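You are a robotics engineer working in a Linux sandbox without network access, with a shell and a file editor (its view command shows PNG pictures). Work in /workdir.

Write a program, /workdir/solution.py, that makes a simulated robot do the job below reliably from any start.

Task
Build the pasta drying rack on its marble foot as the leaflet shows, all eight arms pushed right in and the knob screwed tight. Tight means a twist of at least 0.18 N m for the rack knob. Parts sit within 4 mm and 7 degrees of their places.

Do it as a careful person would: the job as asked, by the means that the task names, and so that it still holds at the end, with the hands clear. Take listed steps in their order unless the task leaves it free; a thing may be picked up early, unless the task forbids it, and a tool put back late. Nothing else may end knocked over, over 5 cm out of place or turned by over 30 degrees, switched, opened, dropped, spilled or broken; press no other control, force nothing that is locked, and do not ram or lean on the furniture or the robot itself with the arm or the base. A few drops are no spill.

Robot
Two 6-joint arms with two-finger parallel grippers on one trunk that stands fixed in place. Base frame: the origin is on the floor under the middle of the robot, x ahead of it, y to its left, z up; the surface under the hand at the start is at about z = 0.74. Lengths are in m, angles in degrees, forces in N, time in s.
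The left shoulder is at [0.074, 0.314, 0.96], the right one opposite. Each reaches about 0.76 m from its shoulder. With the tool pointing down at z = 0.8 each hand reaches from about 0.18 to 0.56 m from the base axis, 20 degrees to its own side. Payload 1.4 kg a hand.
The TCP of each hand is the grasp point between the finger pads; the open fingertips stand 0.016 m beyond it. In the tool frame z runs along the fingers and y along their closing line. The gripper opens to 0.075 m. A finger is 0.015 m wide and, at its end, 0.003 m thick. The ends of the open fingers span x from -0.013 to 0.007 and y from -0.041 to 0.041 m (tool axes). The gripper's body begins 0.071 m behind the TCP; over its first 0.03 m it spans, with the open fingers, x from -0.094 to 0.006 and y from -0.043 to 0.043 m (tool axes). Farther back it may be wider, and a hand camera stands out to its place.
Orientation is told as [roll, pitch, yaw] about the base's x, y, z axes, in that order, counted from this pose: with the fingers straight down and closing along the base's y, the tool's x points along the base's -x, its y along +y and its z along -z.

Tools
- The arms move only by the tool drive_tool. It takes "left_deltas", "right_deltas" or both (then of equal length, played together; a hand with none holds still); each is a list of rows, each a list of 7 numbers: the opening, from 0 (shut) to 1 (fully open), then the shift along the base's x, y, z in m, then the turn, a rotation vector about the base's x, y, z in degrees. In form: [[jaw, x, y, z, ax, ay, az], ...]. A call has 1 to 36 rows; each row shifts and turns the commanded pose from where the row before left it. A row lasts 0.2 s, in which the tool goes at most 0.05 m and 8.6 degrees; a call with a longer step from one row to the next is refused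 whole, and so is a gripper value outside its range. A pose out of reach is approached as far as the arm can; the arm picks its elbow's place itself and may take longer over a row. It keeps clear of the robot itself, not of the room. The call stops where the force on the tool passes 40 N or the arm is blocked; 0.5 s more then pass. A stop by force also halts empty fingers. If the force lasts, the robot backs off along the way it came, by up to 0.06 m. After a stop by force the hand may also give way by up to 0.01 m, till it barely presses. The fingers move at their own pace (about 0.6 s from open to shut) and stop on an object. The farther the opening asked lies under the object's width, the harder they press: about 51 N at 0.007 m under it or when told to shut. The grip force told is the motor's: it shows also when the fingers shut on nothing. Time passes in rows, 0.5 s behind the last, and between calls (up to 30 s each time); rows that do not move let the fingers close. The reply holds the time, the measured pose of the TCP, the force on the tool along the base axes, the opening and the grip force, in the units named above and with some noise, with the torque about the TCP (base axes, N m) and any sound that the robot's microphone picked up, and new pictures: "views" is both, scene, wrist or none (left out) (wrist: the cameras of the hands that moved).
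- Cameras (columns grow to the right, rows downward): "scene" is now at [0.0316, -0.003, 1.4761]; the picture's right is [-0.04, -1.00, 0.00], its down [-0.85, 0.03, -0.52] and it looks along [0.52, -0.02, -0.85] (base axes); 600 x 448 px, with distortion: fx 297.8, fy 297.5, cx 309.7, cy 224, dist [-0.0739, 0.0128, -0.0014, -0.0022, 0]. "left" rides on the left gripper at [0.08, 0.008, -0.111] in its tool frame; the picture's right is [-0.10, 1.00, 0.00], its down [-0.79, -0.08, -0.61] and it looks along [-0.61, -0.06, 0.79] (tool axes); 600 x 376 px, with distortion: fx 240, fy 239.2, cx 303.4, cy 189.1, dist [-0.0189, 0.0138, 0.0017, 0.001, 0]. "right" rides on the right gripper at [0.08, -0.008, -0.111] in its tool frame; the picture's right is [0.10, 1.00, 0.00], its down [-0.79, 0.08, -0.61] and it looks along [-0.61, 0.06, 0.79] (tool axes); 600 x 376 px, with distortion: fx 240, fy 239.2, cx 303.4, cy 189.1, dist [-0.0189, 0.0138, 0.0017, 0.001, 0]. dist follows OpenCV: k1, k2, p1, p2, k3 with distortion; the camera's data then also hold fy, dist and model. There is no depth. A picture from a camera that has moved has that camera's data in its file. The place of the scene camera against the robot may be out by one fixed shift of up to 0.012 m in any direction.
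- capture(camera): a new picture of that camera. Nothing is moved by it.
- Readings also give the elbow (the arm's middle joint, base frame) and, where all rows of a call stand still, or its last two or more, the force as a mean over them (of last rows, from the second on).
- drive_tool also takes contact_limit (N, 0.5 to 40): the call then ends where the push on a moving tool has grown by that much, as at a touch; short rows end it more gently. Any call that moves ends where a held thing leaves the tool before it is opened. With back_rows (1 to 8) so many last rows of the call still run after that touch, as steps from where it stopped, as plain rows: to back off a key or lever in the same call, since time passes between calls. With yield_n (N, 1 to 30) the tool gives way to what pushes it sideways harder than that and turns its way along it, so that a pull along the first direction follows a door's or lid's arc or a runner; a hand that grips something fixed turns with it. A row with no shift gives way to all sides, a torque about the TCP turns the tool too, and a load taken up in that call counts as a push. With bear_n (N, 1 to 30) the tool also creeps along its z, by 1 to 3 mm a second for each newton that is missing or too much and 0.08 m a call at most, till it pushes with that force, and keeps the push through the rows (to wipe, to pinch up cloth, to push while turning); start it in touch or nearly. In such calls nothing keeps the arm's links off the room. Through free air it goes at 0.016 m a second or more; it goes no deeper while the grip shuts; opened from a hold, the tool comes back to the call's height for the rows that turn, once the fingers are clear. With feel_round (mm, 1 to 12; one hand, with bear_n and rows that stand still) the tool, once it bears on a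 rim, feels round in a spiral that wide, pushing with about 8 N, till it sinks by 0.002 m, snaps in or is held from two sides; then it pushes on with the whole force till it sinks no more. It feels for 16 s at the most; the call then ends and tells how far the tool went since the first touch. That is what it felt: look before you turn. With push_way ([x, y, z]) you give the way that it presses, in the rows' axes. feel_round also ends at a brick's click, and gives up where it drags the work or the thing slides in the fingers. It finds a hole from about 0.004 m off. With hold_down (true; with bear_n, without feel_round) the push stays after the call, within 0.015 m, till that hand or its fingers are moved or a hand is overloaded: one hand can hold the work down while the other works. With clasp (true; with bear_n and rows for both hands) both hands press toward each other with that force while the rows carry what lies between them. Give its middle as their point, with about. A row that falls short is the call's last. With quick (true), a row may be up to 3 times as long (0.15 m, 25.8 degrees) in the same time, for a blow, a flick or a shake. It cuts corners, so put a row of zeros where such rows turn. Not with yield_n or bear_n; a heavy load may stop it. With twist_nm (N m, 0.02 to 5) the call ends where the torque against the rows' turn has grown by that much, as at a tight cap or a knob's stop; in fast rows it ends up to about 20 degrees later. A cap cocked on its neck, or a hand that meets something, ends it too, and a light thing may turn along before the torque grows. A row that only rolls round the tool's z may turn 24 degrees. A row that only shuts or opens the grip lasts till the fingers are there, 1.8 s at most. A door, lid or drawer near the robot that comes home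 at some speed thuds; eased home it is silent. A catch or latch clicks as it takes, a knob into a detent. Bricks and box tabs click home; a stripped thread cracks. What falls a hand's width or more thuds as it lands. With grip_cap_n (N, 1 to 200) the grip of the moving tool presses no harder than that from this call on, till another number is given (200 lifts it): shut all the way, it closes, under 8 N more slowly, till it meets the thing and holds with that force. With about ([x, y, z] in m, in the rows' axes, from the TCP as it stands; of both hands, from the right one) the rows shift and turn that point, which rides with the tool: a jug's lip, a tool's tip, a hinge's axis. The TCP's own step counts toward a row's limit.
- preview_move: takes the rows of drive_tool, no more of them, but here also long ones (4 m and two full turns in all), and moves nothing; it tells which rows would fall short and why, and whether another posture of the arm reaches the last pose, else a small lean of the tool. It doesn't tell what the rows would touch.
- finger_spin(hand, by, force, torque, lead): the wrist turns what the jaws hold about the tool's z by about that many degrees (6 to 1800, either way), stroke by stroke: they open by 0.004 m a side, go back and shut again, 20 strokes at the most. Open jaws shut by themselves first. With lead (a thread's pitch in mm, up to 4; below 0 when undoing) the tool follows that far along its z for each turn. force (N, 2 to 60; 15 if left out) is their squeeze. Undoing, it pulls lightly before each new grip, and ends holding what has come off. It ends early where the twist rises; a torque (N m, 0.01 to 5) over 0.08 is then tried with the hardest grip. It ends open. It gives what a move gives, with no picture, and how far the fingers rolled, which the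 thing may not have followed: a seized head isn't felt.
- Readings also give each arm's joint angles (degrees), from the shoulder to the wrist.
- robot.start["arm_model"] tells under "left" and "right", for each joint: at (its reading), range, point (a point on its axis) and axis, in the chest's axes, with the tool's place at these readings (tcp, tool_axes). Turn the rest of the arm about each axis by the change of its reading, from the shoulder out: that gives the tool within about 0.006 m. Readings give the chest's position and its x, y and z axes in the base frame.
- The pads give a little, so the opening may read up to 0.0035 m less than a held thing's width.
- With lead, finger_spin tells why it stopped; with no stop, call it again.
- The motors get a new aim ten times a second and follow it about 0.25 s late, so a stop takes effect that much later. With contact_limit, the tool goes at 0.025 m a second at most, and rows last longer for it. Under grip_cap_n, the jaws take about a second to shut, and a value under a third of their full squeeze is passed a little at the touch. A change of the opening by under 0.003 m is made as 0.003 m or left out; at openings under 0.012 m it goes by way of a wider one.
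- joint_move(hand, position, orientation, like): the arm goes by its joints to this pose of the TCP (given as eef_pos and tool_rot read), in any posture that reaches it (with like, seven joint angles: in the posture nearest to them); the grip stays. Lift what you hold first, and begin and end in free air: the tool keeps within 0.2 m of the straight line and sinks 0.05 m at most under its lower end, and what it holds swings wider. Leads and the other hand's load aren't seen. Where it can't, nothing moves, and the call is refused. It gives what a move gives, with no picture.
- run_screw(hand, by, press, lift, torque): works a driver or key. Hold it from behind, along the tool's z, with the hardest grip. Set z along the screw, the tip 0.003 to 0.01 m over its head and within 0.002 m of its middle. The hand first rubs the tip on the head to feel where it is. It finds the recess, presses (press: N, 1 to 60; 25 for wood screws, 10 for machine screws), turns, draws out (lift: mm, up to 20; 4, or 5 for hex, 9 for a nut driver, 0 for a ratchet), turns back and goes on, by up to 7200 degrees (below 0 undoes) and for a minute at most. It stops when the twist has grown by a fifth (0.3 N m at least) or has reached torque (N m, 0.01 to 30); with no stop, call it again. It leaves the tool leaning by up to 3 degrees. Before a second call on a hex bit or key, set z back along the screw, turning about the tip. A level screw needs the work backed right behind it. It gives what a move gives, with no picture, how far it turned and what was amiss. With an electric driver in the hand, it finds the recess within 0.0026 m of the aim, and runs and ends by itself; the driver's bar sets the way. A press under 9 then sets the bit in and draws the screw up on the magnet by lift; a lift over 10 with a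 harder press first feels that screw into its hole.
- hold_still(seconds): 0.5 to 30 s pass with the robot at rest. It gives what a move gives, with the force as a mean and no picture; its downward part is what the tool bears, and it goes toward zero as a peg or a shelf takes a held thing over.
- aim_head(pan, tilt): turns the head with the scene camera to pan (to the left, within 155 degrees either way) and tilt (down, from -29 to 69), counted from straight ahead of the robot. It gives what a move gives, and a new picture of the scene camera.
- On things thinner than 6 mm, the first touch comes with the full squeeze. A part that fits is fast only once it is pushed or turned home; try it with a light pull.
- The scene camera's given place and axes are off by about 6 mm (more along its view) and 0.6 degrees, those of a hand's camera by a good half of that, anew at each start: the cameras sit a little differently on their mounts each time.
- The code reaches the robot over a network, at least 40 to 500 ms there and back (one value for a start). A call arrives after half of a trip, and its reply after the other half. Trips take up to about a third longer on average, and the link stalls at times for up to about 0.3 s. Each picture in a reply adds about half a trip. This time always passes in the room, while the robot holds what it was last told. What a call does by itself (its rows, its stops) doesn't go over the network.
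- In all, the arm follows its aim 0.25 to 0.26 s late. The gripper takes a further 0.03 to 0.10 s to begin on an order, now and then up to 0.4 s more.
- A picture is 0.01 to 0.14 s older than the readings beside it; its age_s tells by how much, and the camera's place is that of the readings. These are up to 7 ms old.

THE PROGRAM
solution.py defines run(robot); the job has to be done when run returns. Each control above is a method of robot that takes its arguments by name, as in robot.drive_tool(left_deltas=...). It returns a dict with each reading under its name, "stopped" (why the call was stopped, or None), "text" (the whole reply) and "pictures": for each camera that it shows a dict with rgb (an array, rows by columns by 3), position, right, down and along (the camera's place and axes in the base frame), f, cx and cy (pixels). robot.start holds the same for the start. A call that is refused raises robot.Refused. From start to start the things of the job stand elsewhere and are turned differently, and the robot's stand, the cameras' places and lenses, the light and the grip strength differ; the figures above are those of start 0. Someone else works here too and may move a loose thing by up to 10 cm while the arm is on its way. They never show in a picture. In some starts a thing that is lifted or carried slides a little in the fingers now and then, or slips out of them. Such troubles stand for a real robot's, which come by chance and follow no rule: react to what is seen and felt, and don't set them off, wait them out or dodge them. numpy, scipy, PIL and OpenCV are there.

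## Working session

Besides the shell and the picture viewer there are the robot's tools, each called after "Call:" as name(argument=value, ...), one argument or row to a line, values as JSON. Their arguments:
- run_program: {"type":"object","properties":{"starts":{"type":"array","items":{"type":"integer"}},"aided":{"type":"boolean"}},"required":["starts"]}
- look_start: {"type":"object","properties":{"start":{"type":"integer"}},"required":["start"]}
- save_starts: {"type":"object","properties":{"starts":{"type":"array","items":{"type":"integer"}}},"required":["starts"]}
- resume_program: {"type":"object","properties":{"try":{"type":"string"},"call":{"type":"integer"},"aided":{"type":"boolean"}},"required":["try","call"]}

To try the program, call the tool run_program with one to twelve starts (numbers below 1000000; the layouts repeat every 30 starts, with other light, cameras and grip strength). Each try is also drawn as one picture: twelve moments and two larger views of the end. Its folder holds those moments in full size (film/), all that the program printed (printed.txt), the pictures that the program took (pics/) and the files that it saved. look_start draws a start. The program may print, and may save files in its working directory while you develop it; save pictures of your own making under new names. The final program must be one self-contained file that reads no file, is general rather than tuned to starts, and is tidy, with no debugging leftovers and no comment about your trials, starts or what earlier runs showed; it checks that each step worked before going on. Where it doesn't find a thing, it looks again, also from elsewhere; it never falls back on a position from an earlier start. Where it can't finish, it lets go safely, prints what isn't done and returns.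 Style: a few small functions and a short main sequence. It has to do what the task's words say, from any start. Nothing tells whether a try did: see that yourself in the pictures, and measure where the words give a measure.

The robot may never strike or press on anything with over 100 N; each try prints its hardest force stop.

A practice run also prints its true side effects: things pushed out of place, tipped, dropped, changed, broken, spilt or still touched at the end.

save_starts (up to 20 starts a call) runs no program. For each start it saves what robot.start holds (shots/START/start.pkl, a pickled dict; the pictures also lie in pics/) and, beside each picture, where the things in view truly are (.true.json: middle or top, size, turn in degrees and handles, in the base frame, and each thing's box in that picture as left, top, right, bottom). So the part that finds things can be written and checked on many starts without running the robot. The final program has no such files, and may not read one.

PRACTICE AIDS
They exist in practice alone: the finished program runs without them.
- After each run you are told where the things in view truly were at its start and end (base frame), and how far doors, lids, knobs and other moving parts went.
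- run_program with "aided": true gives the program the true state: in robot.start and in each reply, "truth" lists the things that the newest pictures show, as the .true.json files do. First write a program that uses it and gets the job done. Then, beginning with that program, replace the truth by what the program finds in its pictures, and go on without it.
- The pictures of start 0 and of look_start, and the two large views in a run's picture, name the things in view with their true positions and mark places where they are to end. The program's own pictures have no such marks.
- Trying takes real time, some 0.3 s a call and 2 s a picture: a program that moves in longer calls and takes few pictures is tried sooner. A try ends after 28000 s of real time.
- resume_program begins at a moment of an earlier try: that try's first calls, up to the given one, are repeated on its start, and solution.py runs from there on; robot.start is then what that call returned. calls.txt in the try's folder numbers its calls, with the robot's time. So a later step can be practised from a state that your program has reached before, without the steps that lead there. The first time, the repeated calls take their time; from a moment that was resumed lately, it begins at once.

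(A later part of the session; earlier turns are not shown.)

```bash
cd /workdir && cat src/b_vision.py src/d_arm.py exp/harness.py exp/full.py tmp/s.sh
```

```text
# ---------------------------------------------------------------- pictures


def blur(image, sigma):
    return cv2.GaussianBlur(image, (0, 0), sigma)


def ramp(values, low, high):
    return np.clip((values - low) / (high - low), 0, 1)


def sample(image, pixels, how=cv2.INTER_LINEAR):
    grid = pixels.reshape(len(pixels), -1, 2).astype(np.float32)
    found = cv2.remap(image, grid, None, how, borderMode=cv2.BORDER_REPLICATE)
    return found.reshape(pixels.shape[:-1] + image.shape[2:])


class Picture:
    """A camera's picture, with maps of its materials. The green table gives the white balance."""

    def __init__(self, data, grey=None):
        axes = np.array([data["right"], data["down"], data["along"]]).T
        self.pose = frame(data["position"], Rotation.from_matrix(axes).as_matrix())
        self.focal = np.array([data["f"], data.get("fy", data["f"])], float)
        self.centre = np.array([data["cx"], data["cy"]], float) - 0.5
        self.dist = np.array(data.get("dist", np.zeros(5)), float)
        self.rgb = np.asarray(data["rgb"]).astype(np.float32)
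        self.size = np.array(self.rgb.shape[1::-1])
        self.light = self.rgb.mean(2)
        logs = np.log(blur(self.rgb, 0.7) + 12)
        tint = logs[..., :2] - logs[..., 1:]
        self.grey = self.white_balance(tint, grey)
        self.red, self.yellow = np.moveaxis(tint - self.grey, 2, 0)
        self.red = self.red + 0.13 * ramp(self.rgb[..., 0], 232, 248) * ramp(self.yellow, 0.06, 0.11)
        self.wood = ramp(self.red + self.yellow, 0.12, 0.27) * ramp(self.red, -0.01, 0.04)
        self.table = ramp(self.red - 0.3 * self.yellow, -0.045, -0.105) * ramp(self.light, 15, 35)
        plain = (1 - self.wood) * (1 - self.table)
        dark = ramp(self.red - self.yellow, -0.06, 0.03)
        self.woods = self.wood * (1 - dark), self.wood * dark
        self.paper = plain * ramp(self.light, 120, 160)
        self.materials = {WOOD: self.wood, STONE: (1 - self.table) * ramp(self.light, 25, 55)}
        self.detail = np.dstack([0.17 * np.sqrt(self.light + 6), self.red, 0.7 * self.yellow])
        self.slopes = {}

    def white_balance(self, tint, known):
        lit = tint[::3, ::3][self.light[::3, ::3] > 70]
        limit = np.percentile(lit[:, 0], 20) if known is None else known[0] - 0.08
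        table = lit[lit[:, 0] < limit]
        if known is not None and len(table) < 2500:
            return known
        return (np.median(table, 0) + [0.13, -0.05]).astype(np.float32)

    def pixels(self, points):
        """Where points given in the camera's frame appear."""
        flat = np.clip(points[..., :2] / np.maximum(points[..., 2:], 1e-3), -1.8, 1.8)
        x, y = flat[..., 0], flat[..., 1]
        k1, k2, p1, p2, k3 = self.dist
        r2 = x * x + y * y
        radial = 1 + r2 * (k1 + r2 * (k2 + r2 * k3))
        bent = np.stack([x * radial + 2 * p1 * x * y + p2 * (r2 + 2 * x * x),
                         y * radial + 2 * p2 * x * y + p1 * (r2 + 2 * y * y)], -1)
        return bent * self.focal + self.centre

    def rays(self, pixels):
        """Directions, in the camera's frame, in which pixels look."""
        pixels = np.atleast_2d(np.asarray(pixels, float))
        rays = np.c_[(pixels - self.centre) / self.focal, np.ones(len(pixels))]
        for _ in range(12):
            rays[:, :2] += (pixels - self.pixels(rays)) / self.focal
        return rays

    def inside(self, pixels, margin=3):
        return np.all((pixels > margin) & (pixels < self.size - 1 - margin), -1)

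    def silhouette(self, clouds):
        """The pixels that the convex hulls of these clouds of points (camera's frame) cover."""
        image = np.zeros(self.light.shape, np.uint8)
        for points in clouds:
            if points[:, 2].min() > 0.02:
                cv2.fillConvexPoly(image, cv2.convexHull((self.pixels(points) * 16).astype(np.int32)), 1, shift=4)
        return image > 0

    def slope(self, material, scale):
        """Gradient of a material's map, and the strength of edges by direction, at a scale in pixels."""
        if (material, scale) not in self.slopes:
            image = blur(self.materials.get(material, 0 * self.wood), scale) * 2.5 * scale
            gy, gx = np.gradient(image)
            if scale not in self.slopes:
                dy, dx = np.gradient(blur(self.detail, 0.8), axis=(0, 1))
                tensor = np.dstack([(dx * dx).sum(2), (dx * dy).sum(2), (dy * dy).sum(2)])
                tensor /= tensor[..., :1] + tensor[..., 2:] + 0.04 ** 2
                self.slopes[scale] = blur(tensor, scale) * (0.6 + 0.4 * scale)
            self.slopes[material, scale] = np.dstack([gx, gy])
        return self.slopes[material, scale], self.slopes[scale]


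# ---------------------------------------------------------------- fitting shapes to pictures


def hidden(points, solids):
    """Which points (camera's frame) lie behind one of the convex solids."""
    behind = np.zeros(len(points), bool)
    for planes in solids:
        near = planes[:, 3] + 0.0004
        far = points @ planes[:, :3].T + near
        cross = far / np.where(far == near, 1e-9, far - near)
        enter = np.where((far > 0) & (near <= 0), cross, 0).max(1, initial=0)
        leave = np.where((far <= 0) & (near > 0), cross, 1).min(1, initial=1)
        behind |= (enter < leave) & ~((far > 0) & (near > 0)).any(1)
    return behind


def masked(points, balls):
    """Which points (camera's frame) lie in or behind one of the balls."""
    depth = np.linalg.norm(points, axis=1, keepdims=True)
    along = points / depth @ balls[:, :3].T
    nearest = np.clip(along, 0, depth)
    return ((balls[:, :3] ** 2).sum(1) - 2 * nearest * along + nearest ** 2 < balls[:, 3] ** 2).any(1)


class View:
    """A picture, with the solids and balls (camera's frame) that may hide a thing in it."""

    def __init__(self, picture, solids=(), balls=np.zeros((0, 4))):
        self.picture, self.solids, self.balls = picture, list(solids), balls


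class Outline:
    """The edge points of a shape that a view should show, and how steps along root's columns move them."""

    def __init__(self, view, shape, pose, root, spacing=2.5):
        picture, shape = view.picture, shape.at(pose)
        points = shape.edges[:, :3]
        facing = [(shape.edges[:, k:k + 3] * points).sum(1) < 0 for k in (6, 9)]
        border = facing[0] ^ facing[1]
        pixels = picture.pixels(points)
        seen = np.where(shape.edges[:, 12] > 0, border, facing[0] | facing[1]) & (points[:, 2] > 0.02)
        index = np.flatnonzero(seen & picture.inside(pixels))
        along = picture.pixels(points[index] + 1e-4 * shape.edges[index, 3:6]) - pixels[index]
        cells = np.c_[pixels[index] // spacing, np.arctan2(along[:, 1], along[:, 0]) % np.pi // 0.8, border[index]]
        kept = np.unique(cells @ [1e6, 1e2, 10, 1], return_index=True)[1]
        kept = kept[~masked(points[index[kept]], view.balls)]
        kept = kept[~hidden(points[index[kept]], shape.solids + view.solids)]
        edges, points = shape.edges[index[kept]], points[index[kept]]
        self.picture, self.pixels, self.border = picture, pixels[index[kept]], border[index[kept]]
        self.material = edges[:, 13].astype(int)
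        outward = picture.pixels(points + 1e-4 * (edges[:, 6:9] + edges[:, 9:12])) - self.pixels
        self.normals = unit(along[kept])[:, ::-1] * [1, -1]
        self.normals *= np.where((outward * self.normals).sum(1) < 0, -1, 1)[:, None]
        moves = root[:3].T[:, None] + np.cross(np.radians(root[3:]).T[:, None], points - pose[:3, 3])
        self.motion = np.moveaxis(picture.pixels(points + 0.01 * moves) - self.pixels, 0, 2) / 0.01
        self.rates = np.einsum("ij,ijk->ik", self.normals, self.motion)

    def __len__(self):
        return len(self.pixels)

    def match(self, steps, scale):
        """How well the outline, moved by each of the steps, lies on the picture's edges."""
        score = np.zeros(len(steps))
        for material in np.unique(self.material):
            own = self.material == material
            nx, ny = self.normals[own].T
            pixels = self.pixels[own] + np.moveaxis(self.motion[own] @ steps.T, 2, 0)
            slope, tensor = (sample(image, pixels) for image in self.picture.slope(material, scale))
            contrast = -(slope[..., 0] * nx + slope[..., 1] * ny) * self.border[own]
            edge = tensor[..., 0] * (nx * nx - 0.3) + 2 * tensor[..., 1] * nx * ny + tensor[..., 2] * (ny * ny - 0.3)
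            score += (contrast + 0.6 * edge).sum(1)
        return score / len(self)

    def offsets(self, reach):
        """For each point: how far off the most fitting edge lies, how sure that is, and its drop in brightness."""
        picture, run = self.picture, np.arange(-reach - 2, reach + 2.1, 0.5)
        line = self.pixels[:, None] + run[:, None] * self.normals[:, None]
        side = (self.normals[:, ::-1] * [1, -1])[:, None]
        profile = sum(sample(picture.detail, line + k * side, cv2.INTER_CUBIC) for k in (-1, 0, 1)) / 3
        strength = np.linalg.norm(profile[:, 5:-3] - profile[:, 3:-5], axis=2)
        merit = strength / (strength + 0.1) * np.exp(-0.7 * (run[4:-4] / reach) ** 2)
        for material in np.intersect1d(self.material, list(picture.materials)):
            own = (self.material == material) & self.border
            if own.any():
                share = sample(picture.materials[material], line[own])
                merit[own] *= (0.25 + 0.75 * share[:, :-8]) * (1 - 0.35 * share[:, 8:])
        peak = (strength[:, 1:-1] >= strength[:, :-2]) & (strength[:, 1:-1] > strength[:, 2:])
        best = (merit[:, 1:-1] * peak).argmax(1)
        rows = np.arange(len(best))
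        a, b, c = (strength[rows, best + k] for k in range(3))
        offset = run[5:-5][best] + 0.25 * np.clip((a - c) / np.minimum(a - 2 * b + c, -1e-6), -1, 1)
        inner, outer = profile[rows, best + 1, 0] ** 2, profile[rows, best + 9, 0] ** 2
        return offset, ramp(b, 0.015, 0.09) * peak[rows, best], (inner - outer) / (inner + outer)


class Fit:
    """Lays a shape onto a view, from an expected pose (camera's frame) that may be off by root @ x, x of unit spread.

    Gives x, its covariance, the pose, and the share of the outline that lies on edges."""

    GLARE = 0.84  # pixels by which the bright side of an edge spreads

    def __init__(self, view, shape, pose, root):
        self.outline = lambda spacing: Outline(view, shape, nudged(pose, root @ self.x), root, spacing)
        self.root, self.x, self.covariance = root, np.zeros(root.shape[1]), np.eye(root.shape[1])
        self.quality, self.count = 0.0, 0
        self.search()
        for reach in (4, 3, 2, 2):
            self.settle(reach)
        self.pose = nudged(pose, root @ self.x)

    def search(self):
        """Coarse alignment: narrow a cloud of guesses down to where the outline lies on edges."""
        random, cloud = np.random.default_rng(0), np.eye(len(self.x))
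        for _ in range(14):
            outline = self.outline(4)
            play = np.sqrt(((outline.rates @ cloud) ** 2).sum() / max(len(outline), 1))
            if play < 0.8:
                return
            scale = min((1, 1.5, 2.5, 4, 6, 9), key=lambda s: abs(s - 0.4 * play))
            steps = random.standard_normal((700, len(self.x))) @ cloud.T
            score = outline.match(steps, scale) - 0.004 * ((self.x + steps) ** 2).sum(1)
            best = steps[np.argsort(-score)[:45]]
            self.x = self.x + best.mean(0)
            cloud = np.linalg.cholesky(np.cov(best.T) + 0.08 * cloud @ cloud.T + 1e-9 * np.eye(len(self.x)))

    def settle(self, reach):
        """Robust least squares, with some allowance for glare, a swollen outline and a shifted picture."""
        outline, size = self.outline(2.5), len(self.x)
        self.quality, self.count = 0.0, len(outline)
        if self.count < 6:
            return
        offset, sure, drop = outline.offsets(reach)
        offset -= self.GLARE * drop
        rates = np.c_[outline.rates, 0.25 * drop, 0.2 * outline.border, 0.2 * outline.normals]
        before, step = np.r_[self.x, np.zeros(4)], np.zeros(size + 4)
        for _ in range(6):
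            weight = sure / (1 + ((offset - rates @ step) / (0.25 * reach)) ** 2) ** 2 / (0.5 + self.count / 150)
            covariance = np.linalg.inv((rates.T * weight) @ rates + np.eye(size + 4))
            step = covariance @ (rates.T @ (weight * offset) - before)
        self.x, self.covariance = self.x + step[:size], covariance[:size, :size]
        self.quality = (sure * (np.abs(offset - rates @ step) < 0.8)).sum() / max(self.count, 20)
# ---------------------------------------------------------------- an arm's build

UPPER_ARM, FOREARM, WRIST_LINK = np.array([0, 0, 0.264]), np.array([0.245, 0, 0.06]), 0.074
WRIST_TO_TCP = np.array([0.044, 0, 0.166])
JOINT_RANGE = np.array([[-140, 140], [-88, 118], [-88, 85], [-88, 88], [-88, 88], [-118, 118]], float)
JOINT_AXES = (Z, Y, Y, Y, Z, X)
LINKS = (0.02 * X, UPPER_ARM, FOREARM, WRIST_LINK * X, 0 * X, turn(Y * 90) @ WRIST_TO_TCP)
FULL_GAP = 0.075
STAND = np.array([[1, 0, 0, -0.17], [0, 0, 1, -0.862], [0, 1, 0, -0.435], [0, -1, 0, -0.435]])


def shoulder(side):
    return np.array([0.06, 0.3 * side, 0.96])


def linkage(joints, side):
    """The tool's pose, with a point on each joint's axis and those axes."""
    rotation, points, axes = np.eye(3), [shoulder(side)], []
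    for angle, axis, link in zip(joints, JOINT_AXES, LINKS):
        axes.append(rotation @ axis)
        rotation = rotation @ turn(axis * angle)
        points.append(points[-1] + rotation @ link)
    return frame(points[-1], rotation @ ALONG_X[:3, :3]), np.array(points[:-1]), np.array(axes)


def joints_for(pose, side):
    """Joint angles for a tool pose, and the degrees to spare to the nearest limit (below 0: out of reach)."""
    wrist = carry(pose, -WRIST_TO_TCP) - shoulder(side)
    swing = bearing(wrist)
    back = turn(Z * -swing)
    tool = back @ pose[:3, :3] @ ALONG_X[:3, :3].T
    pitch, yaw = np.degrees([np.arctan2(-tool[2, 0], tool[0, 0]), np.arcsin(np.clip(tool[1, 0], -1, 1))])
    roll = np.degrees(np.arctan2(-tool[1, 2], tool[1, 1]))
    far, _, high = back @ wrist - LINKS[0] - turn(Y * pitch) @ LINKS[3]
    span, upper, fore = np.hypot(far, high), UPPER_ARM[2], np.linalg.norm(FOREARM)
    cosines = [(upper ** 2 + span ** 2 - fore ** 2) / (2 * upper * span),
               (span ** 2 - upper ** 2 - fore ** 2) / (2 * upper * fore)]
    lift, bend = np.degrees(np.arccos(np.clip(cosines, -1, 1)))
    lean, elbow = bearing((high, far)) - lift, bend - bearing(FOREARM[::-2])
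    joints = np.array([swing, lean, elbow, wrap(pitch - lean - elbow), yaw, roll])
    spare = np.minimum(joints - JOINT_RANGE[:, 0], JOINT_RANGE[:, 1] - joints).min()
    return joints, min(spare, (upper + fore - span - 0.002) * 1000)


def beads(a, b, radius, spacing=1.0):
    count = int(np.ceil(np.linalg.norm(np.subtract(b, a)) / radius / spacing)) + 1
    return np.c_[np.linspace(a, b, count), np.full(count, radius)]


FINGER = np.vstack([beads((0.007 - r, r, z), (far + r, r, z), r, 1.3) for z, far, r in (
    (0.014, -0.001, 0.002), (0.010, -0.005, 0.0025), (0.005, -0.009, 0.003), (0.0, -0.014, 0.004),
    (-0.006, -0.022, 0.005), (-0.013, -0.032, 0.0065), (-0.021, -0.046, 0.009), (-0.032, -0.075, 0.012))])
PALM = np.vstack([beads((x, -0.048, -0.064), (x, 0.048, -0.064), 0.021) for x in (-0.012, -0.044, -0.076)]
                 + [beads((-0.044, 0, -0.09), (-0.044, 0, -0.18), 0.033)])


def hand_balls(gap, side):
    """Balls (x, y, z, radius) that fill the gripper and its camera, in the tool's frame."""
    finger = FINGER + [0, gap / 2, 0, 0]
    camera = np.array([0.085, 0.008 * side, -0.12])
    return np.vstack([finger, finger * [1, -1, 1, 1], PALM, beads(camera, (-0.01, 0, -0.1), 0.01), [*camera, 0.022]])


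def link_balls(joints, side):
    _, points, axes = linkage(joints, side)
    knuckle = points[2] + 0.06 * unit(turn(axes[2] * -76) @ (points[3] - points[2]))
    return np.vstack([beads(points[1], points[2], 0.045), beads(knuckle, points[3], 0.043),
                      beads(points[4], points[4] + 0.045 * axes[4], 0.034)])


def column_balls(side):
    return beads(shoulder(side) - Z * 0.09, shoulder(side) + Z * 0.02, 0.068)


def room_between(balls, others):
    return (cdist(balls[:, :3], others[:, :3]) - others[:, 3] - balls[:, 3:]).min()


def moved(balls, pose):
    return np.c_[carry(pose, balls[:, :3]), balls[:, 3]]
# ---- practice harness
import sys,time,pickle,types,traceback,os
np.set_printoptions(precision=1,suppress=True,linewidth=220)
_m=types.ModuleType('sol'); sys.modules['sol']=_m
for _k,_v in list(globals().items()):
    if isinstance(_v,type) and _v.__module__==__name__: _v.__module__='sol'; setattr(_m,_k,_v)
_log=open('log.txt','w'); _raw=open('raw.pkl','wb'); G=types.SimpleNamespace(n=0,truth=[],k=0,t=0,reply=None,pic=None)
def L(*a): print(f'[{G.n} {G.t:.0f}s]',*a,file=_log,flush=True)
def mm(s): return '('+' '.join('%.1f'%v for v in np.r_[np.asarray(s[:3])*1000])+(' | '+' '.join('%.1f'%v for v in s[3:]) if len(s)>3 else '')+')'
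def true_pose(t):
    T=standing(*t['centre'],t['yaw'])
    if t['name']=='rack post': T=T@frame((0,0,0),turn(X*-90))@frame(-Z*0.1415)
    if t['name']=='marble foot': T=T@frame(-Z*0.026)
    return T
def centre_of(p): return carry(p.pose,Z*{'rack post':0.1415,'marble foot':0.026}.get(p.name,0))
def truth_of(p):
    c=[t for t in G.truth if t['name']==p.name]
    return min(c,key=lambda t:np.linalg.norm(t['centre']-centre_of(p))) if c else None
def vs_truth(p):
    t=truth_of(p)
    return 'est-true '+mm(centre_of(p)-t['centre'])+' yaw %s tilt %s'%(t['yaw'],t['tilt']) if t else ''
class Spy:
    def __init__(s,r): s.r=r; s.start=r.start; s.Refused=r.Refused
    def __getattr__(s,n):
        f=getattr(s.r,n)
        def g(**k):
            G.n+=1; o=f(**k); G.reply=o; G.t=o.get('time',G.t)
            if o.get('pictures') and o.get('truth'): G.truth=o['truth']
            if n!='capture':
                pickle.dump((G.n,n,k,{a:b for a,b in o.items() if a not in('pictures','truth')}),_raw); _raw.flush()
                d=''
                for h in('left','right'):
                    if h+'_deltas' in k:
                        a=np.array(k[h+'_deltas']); d+=f"{h[0].upper()} {len(a)}r {mm(a[:,1:].sum(0))} -> {mm(o[h+'_eef_pos']) if h+'_eef_pos' in o else ''} F{o.get(h+'_mean force',o.get(h+'_contact_force'))} T{o.get(h+'_torque')} gap {o.get(h+'_finger_gap')} "
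                ex={a:np.round(b,2).tolist() for a,b in k.items() if 'deltas' not in a}
                snd=[l for l in o['text'].split('\n') if any(w in l.lower() for w in('sound','heard','felt','click','thud','crack','short'))]
                L('  ',n if n!='drive_tool' else '',d,ex or '',o.get('stopped') or '',snd or '')
            return o
        return g
_measure=Cell.measure
def measure(self,camera,picture,part,shape=None):
    before=inv(camera.pose)@part.pose; R=camera.pose[:3,:3]; view=self.view(camera,picture,part)
    res=_measure(self,camera,picture,part,shape); f=self.fit; s=step_between(before,f.pose); G.k+=1
    L(f'#{G.k} {camera.name} sees {part.name}: {res} q{f.quality:.2f} n{f.count} |x|{np.linalg.norm(f.x):.1f} step',mm(np.r_[R@s[:3],R@s[3:]]),vs_truth(part))
    os.makedirs('m',exist_ok=True)
    pickle.dump((picture.rgb.astype(np.uint8),{k:getattr(picture,k) for k in('pose','focal','centre','dist','grey')},view.solids,view.balls,part.name,before,f.pose,f.root,camera.name,res),open(f'm/{G.k}.pkl','wb'))
    return res
Cell.measure=measure
def checkpoint(name,cell,*state):
    r=cell.robot; cell.robot=None; cell.fit=None
    pickle.dump((cell,state,G.n,G.k),open(f'cp_{name}.pkl','wb')); cell.robot=r; L('=== checkpoint',name,'call',G.n)
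def restore(path,robot):
    cell,state,G.n,G.k=pickle.load(open(path,'rb')); cell.robot=Spy(robot)
    for p in cell.parts: p.shape=SHAPES[p.name]
    return cell,state
SHAPES={'marble foot':FOOT,'rack post':POST,'light hub':LIGHT_HUB,'dark hub':DARK_HUB,'wooden spacer':SPACER,'wooden washer':WASHER,'rack knob':KNOB,'rack arm':DOWEL}
def named(cell,n): return [p for p in cell.parts if p.name==n]
class Watchdog(BaseException): pass
def _alarm(*a): raise Watchdog()
real_run=run
def run(robot):
    import signal,threading
    signal.signal(signal.SIGALRM,_alarm); signal.alarm(globals().get('LIMIT',1500))
    t=threading.Timer(globals().get('LIMIT',1500)+60,lambda:os._exit(1)); t.daemon=True; t.start()
    try: main(robot)
    except (Exception,Watchdog) as e:
        L(traceback.format_exc()); print('EXC',repr(e)[:150])

def true_report(cell):
    cell.picture(cell.head); T={t['name']:t for t in G.truth}; out=[]
    for t in G.truth:
        if t['name']=='rack arm' and t['centre'][2]>0.85:
            h=T.get('dark hub' if t['centre'][2]>0.975 else 'light hub')
            if h: v=np.subtract(t['centre'],h['centre'])*1000; out.append('%s r%.1f dz%.0f'%(h['name'][0],np.linalg.norm(v),v[2]))
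    L('TRUE',out,[(n,T[n]['centre'],T[n]['tilt'],T[n]['yaw']) for n in SHAPES if n in T and n!='rack arm' and (T[n]['centre'][2]>0.85 or n=='marble foot')])

def steps(cell,first=0,last=99):
    for i,(title,step,*a) in enumerate(STEPS):
        if first<=i<=last:
            L('=== step',i,title); persist(cell,step,*a); checkpoint(str(i),cell)
    clear_hands(cell); true_report(cell); print('done')
LIMIT=3000
def main(robot): steps(Cell(Spy(robot)))
#!/bin/bash
# s.sh RUN [pattern]: key lines of each try of a run
for d in runs/$1_start*; do echo "#### $d"; grep -E "${2:-=== step|TROUBLE|line up|to go|seated|pushed|\] in |knob gap|check |TRUE|heard}" $d/log.txt | cut -c1-${3:-170}; done
```

```bash
cd /workdir && cat tmp/m.py; grep -nE "=== step|TROUBLE|line up|to go|seated|sees rack post|sees marble" runs/030_start137/log.txt | sed -n '/step 2/,$p' | head -50 | cut -c1-220
```

```text
"""m.py rundir [-f] cols size k k k-k ...: overlays of measurements"""
exec(open('/workdir/tmp/base.py').read())
SHAPES={'marble foot':FOOT,'rack post':POST,'light hub':LIGHT_HUB,'dark hub':DARK_HUB,'wooden spacer':SPACER,'wooden washer':WASHER,'rack knob':KNOB,'rack arm':DOWEL}
def load(d,k):
    rgb,at,solids,balls,name,before,after,root,cam,res=pickle.load(open(f'{d}/m/{k}.pkl','rb'))[:10]
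    P=at['pose']; pic=Picture(dict(rgb=rgb,right=P[:3,0],down=P[:3,1],along=P[:3,2],position=P[:3,3],f=at['focal'][0],fy=at['focal'][1],cx=at['centre'][0]+.5,cy=at['centre'][1]+.5,dist=at['dist']),at['grey'])
    return View(pic,solids,balls),name,before,after,root,cam,res
if __name__=='__main__':
    a=sys.argv[1:]; full='-f' in a; raw='-r' in a; a=[x for x in a if x not in('-f','-r')]
    d=glob.glob('runs/'+a[0]+'*')[0] if not a[0].startswith('runs') else a[0]; cols,size=int(a[1]),int(a[2]); ks=[]
    for x in a[3:]: ks+=list(range(int(x.split('-')[0]),int(x.split('-')[-1])+1))
    ims=[];lab=[]
    for k in ks:
        v,name,before,after,root,cam,res=load(d,k); sc=1.5 if full else 3; im=bright(v.picture,sc)
        px=draw_outline(im.copy() if raw else im,v,SHAPES[name],after,sc)
        if not full:
            if not len(px): px=v.picture.pixels(carry(after,SHAPES[name].edges[:,:3]))
            c=np.clip((px.min(0)+px.max(0))/2,0,v.picture.size); h=min(max((px.max(0)-px.min(0)).max()/2+15,30),300); lo=np.maximum(c-h,0)*sc; hi=(c+h)*sc
            im=im[int(lo[1]):int(hi[1]),int(lo[0]):int(hi[0])]
        ims.append(im if cam=='scene' else np.ascontiguousarray(im[::-1,::-1])); lab.append(f'{k} {cam} {name} {res}')
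    tile(ims,cols,size,int(size*0.64) if full else size,labels=lab)
135:[49 148s] === step 2 the post
137:[51 152s] #86 right sees marble foot: True q0.90 n336 |x|1.9 step (-0.9 -4.7 -2.7 | -0.7 0.1 0.0) est-true (3.3 -9.9 -0.1) yaw -69.0 tilt 0
138:[51 152s] #87 right sees rack post: True q0.96 n164 |x|1.2 step (-0.5 -1.6 0.0 | -0.2 -0.1 -0.1) est-true (1.1 -11.0 -1.5) yaw -90.0 tilt 90
153:[53 159s] #101 right sees rack post: True q0.95 n208 |x|1.7 step (-3.6 -1.7 -0.4 | 0.0 0.1 0.1) est-true (0.2 -10.8 -1.2) yaw -90.0 tilt 90
155:[55 161s] #102 right sees rack post: True q0.91 n192 |x|2.4 step (-0.5 -1.8 -1.6 | 0.2 -0.1 -0.2) est-true (-0.0 -10.9 -1.3) yaw -90.0 tilt 90
160:[60 168s] #103 right sees rack post: True q0.91 n96 |x|2.8 step (-3.7 0.7 -1.6 | -0.1 -1.0 -0.2) est-true (-2.8 -9.8 0.2) yaw -90.0 tilt 90
165:[65 188s] #104 left sees marble foot: True q0.94 n218 |x|0.7 step (0.3 1.3 -0.4 | 0.2 -0.1 0.2) est-true (3.3 -8.9 -0.0) yaw -69.0 tilt 0
166:[65 188s] #105 left sees rack post: True q0.87 n138 |x|1.3 step (4.2 -0.0 -0.9 | 0.1 -0.1 -0.0) est-true (1.6 -5.8 2.0) yaw -69.0 tilt 1
167:[66 188s] #106 right sees marble foot: None q0.00 n0 |x|0.0 step (0.0 0.0 0.0 | 0.0 0.0 0.0) est-true (3.0 -9.0 -0.0) yaw -69.0 tilt 0
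168:[66 188s] #107 right sees rack post: True q0.97 n90 |x|1.4 step (-2.3 -0.9 -0.3 | -0.1 0.2 0.0) est-true (2.2 -5.5 2.1) yaw -69.0 tilt 1
171:[69 191s] #108 left sees marble foot: True q0.92 n209 |x|0.4 step (-0.0 0.1 0.1 | 0.0 -0.0 0.0) est-true (2.8 -9.0 -0.0) yaw -69.0 tilt 0
172:[69 191s] #109 left sees rack post: True q0.96 n154 |x|0.4 step (0.6 0.2 0.6 | -0.0 -0.1 -0.0) est-true (1.0 -5.9 1.5) yaw -69.0 tilt 0
175:[72 194s] #110 left sees marble foot: True q0.93 n200 |x|0.2 step (-0.0 0.0 0.0 | 0.0 -0.0 0.0) est-true (2.8 -9.0 0.0) yaw -69.0 tilt 0
176:[72 194s] #111 left sees rack post: True q0.88 n165 |x|0.3 step (0.0 0.3 -0.0 | -0.0 0.0 0.1) est-true (2.0 -6.9 0.9) yaw -68.0 tilt 0
177:[72 194s] line up (28.4 0.4) (-0.2 0.0 1.6 | 0.2 -0.2 -0.1)
180:[75 198s] #112 left sees marble foot: True q0.89 n199 |x|0.1 step (0.0 0.1 -0.0 | 0.0 -0.0 0.0) est-true (2.8 -8.9 -0.0) yaw -69.0 tilt 0
181:[75 198s] #113 left sees rack post: True q0.92 n153 |x|1.6 step (-7.4 -2.9 1.2 | -1.6 4.0 0.0) est-true (2.2 -7.3 0.5) yaw -68.0 tilt 2
182:[75 198s] to go 0.015 (26.0 1.5)
184:[76 200s] TROUBLE Trouble('the rack post caught on the way in') ['fit_post', 'lead_in']
188:[80 206s] #114 left sees marble foot: True q0.93 n225 |x|1.6 step (-1.7 -1.7 0.4 | -0.0 0.0 0.1) est-true (1.3 -10.4 0.1) yaw -69.0 tilt 0
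189:[80 206s] #115 left sees rack post: True q0.88 n122 |x|1.1 step (-2.0 -0.6 -2.1 | -0.0 0.1 0.0) est-true (0.4 -7.7 0.4) yaw -69.0 tilt 0
190:[81 206s] #116 right sees marble foot: None q0.00 n0 |x|0.0 step (0.0 0.0 0.0 | 0.0 0.0 0.0) est-true (1.3 -10.4 0.1) yaw -69.0 tilt 0
191:[81 206s] #117 right sees rack post: True q0.75 n99 |x|0.7 step (0.5 0.0 0.1 | 0.0 -0.1 0.0) est-true (1.1 -7.6 0.6) yaw -69.0 tilt 0
194:[84 209s] #118 left sees marble foot: True q0.88 n224 |x|0.3 step (0.1 -0.0 0.1 | 0.0 -0.0 -0.0) est-true (1.4 -10.4 0.1) yaw -69.0 tilt 0
195:[84 209s] #119 left sees rack post: True q0.88 n149 |x|0.5 step (0.6 0.2 1.0 | -0.0 -0.1 -0.0) est-true (-0.2 -6.9 1.3) yaw -68.0 tilt 0
198:[87 212s] #120 left sees marble foot: True q0.93 n207 |x|0.2 step (0.1 -0.0 -0.0 | 0.0 0.0 -0.0) est-true (1.4 -10.4 0.1) yaw -69.0 tilt 0
199:[87 212s] #121 left sees rack post: True q0.90 n149 |x|0.1 step (-0.0 -0.0 0.2 | -0.0 0.0 0.0) est-true (0.3 -6.9 0.9) yaw -69.0 tilt 0
200:[87 212s] line up (31.2 0.8) (-1.1 0.2 -1.2 | 0.1 -0.2 0.2)
203:[90 217s] #122 left sees marble foot: True q0.89 n208 |x|0.3 step (0.2 0.3 -0.1 | 0.0 -0.0 -0.2) est-true (1.6 -10.2 0.1) yaw -69.0 tilt 0
204:[90 217s] #123 left sees rack post: True q0.90 n155 |x|0.9 step (1.2 0.6 1.8 | 0.1 -0.3 -0.0) est-true (-0.1 -5.8 0.7) yaw -68.0 tilt 3
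205:[90 217s] to go 0.015 (28.3 9.3)
207:[91 219s] TROUBLE Trouble('the rack post caught on the way in') ['fit_post', 'lead_in']
211:[95 224s] #124 left sees marble foot: True q0.91 n228 |x|0.8 step (-0.1 -0.6 0.4 | 0.0 0.0 0.1) est-true (1.5 -10.7 0.3) yaw -69.0 tilt 0
212:[95 224s] #125 left sees rack post: True q0.90 n122 |x|0.7 step (-1.5 -0.8 -1.3 | -0.2 0.2 0.0) est-true (-0.4 -7.0 2.2) yaw -68.0 tilt 1
213:[96 224s] #126 right sees marble foot: None q0.00 n0 |x|0.0 step (0.0 0.0 0.0 | 0.0 0.0 0.0) est-true (1.5 -10.7 0.3) yaw -69.0 tilt 0
214:[96 224s] #127 right sees rack post: True q0.82 n103 |x|0.7 step (-0.3 -0.2 -0.7 | 0.0 -0.1 0.0) est-true (0.2 -6.9 2.0) yaw -68.0 tilt 1
217:[99 228s] #128 left sees marble foot: True q0.90 n232 |x|0.3 step (0.0 0.1 0.1 | 0.0 0.0 -0.0) est-true (1.4 -10.7 0.3) yaw -69.0 tilt 0
218:[99 228s] #129 left sees rack post: True q0.87 n142 |x|0.5 step (0.6 -0.7 0.1 | -0.1 0.0 -0.0) est-true (-0.8 -6.2 1.4) yaw -69.0 tilt 0
221:[102 231s] #130 left sees marble foot: True q0.92 n213 |x|0.4 step (0.1 0.2 -0.0 | 0.0 0.0 -0.0) est-true (1.4 -10.5 0.3) yaw -69.0 tilt 0
222:[102 231s] #131 left sees rack post: True q0.90 n148 |x|0.3 step (0.3 0.3 0.3 | -0.0 -0.0 -0.0) est-true (0.1 -7.2 2.2) yaw -69.0 tilt 0
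223:[102 231s] line up (31.4 0.5) (-0.0 -0.1 -1.4 | 0.2 -0.2 -0.0)
226:[105 235s] #132 left sees marble foot: True q0.88 n212 |x|0.3 step (0.2 0.2 -0.1 | 0.0 0.0 -0.1) est-true (1.6 -10.3 0.2) yaw -69.0 tilt 0
227:[105 235s] #133 left sees rack post: True q0.93 n152 |x|0.6 step (0.4 0.2 1.4 | -0.0 -0.0 -0.0) est-true (-0.5 -7.1 1.0) yaw -68.0 tilt 3
228:[105 235s] to go 0.015 (28.5 8.1)
230:[106 237s] TROUBLE Trouble('the rack post caught on the way in') ['fit_post', 'lead_in']
234:[110 243s] #134 left sees marble foot: True q0.92 n222 |x|0.2 step (0.1 0.2 0.0 | -0.0 -0.0 -0.0) est-true (1.7 -10.1 0.2) yaw -69.0 tilt 0
235:[110 243s] #135 left sees rack post: True q0.82 n125 |x|1.1 step (-0.9 -0.3 -2.7 | -0.1 0.3 0.0) est-true (0.2 -6.7 0.8) yaw -69.0 tilt 0
236:[111 243s] #136 right sees marble foot: None q0.00 n0 |x|0.0 step (0.0 0.0 0.0 | 0.0 0.0 0.0) est-true (1.7 -10.2 0.3) yaw -69.0 tilt 0
237:[111 243s] #137 right sees rack post: True q0.78 n104 |x|0.7 step (-0.6 -0.3 0.5 | 0.0 -0.1 0.0) est-true (0.5 -6.1 0.9) yaw -69.0 tilt 0
240:[114 246s] #138 left sees marble foot: True q0.88 n215 |x|0.2 step (0.0 0.1 -0.0 | -0.0 -0.0 -0.0) est-true (1.6 -10.1 0.3) yaw -69.0 tilt 0
```

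```bash
cd /workdir && python3 tmp/m.py 030_start137 -f 2 800 107 110 111 121
```

```text
(no output)
```

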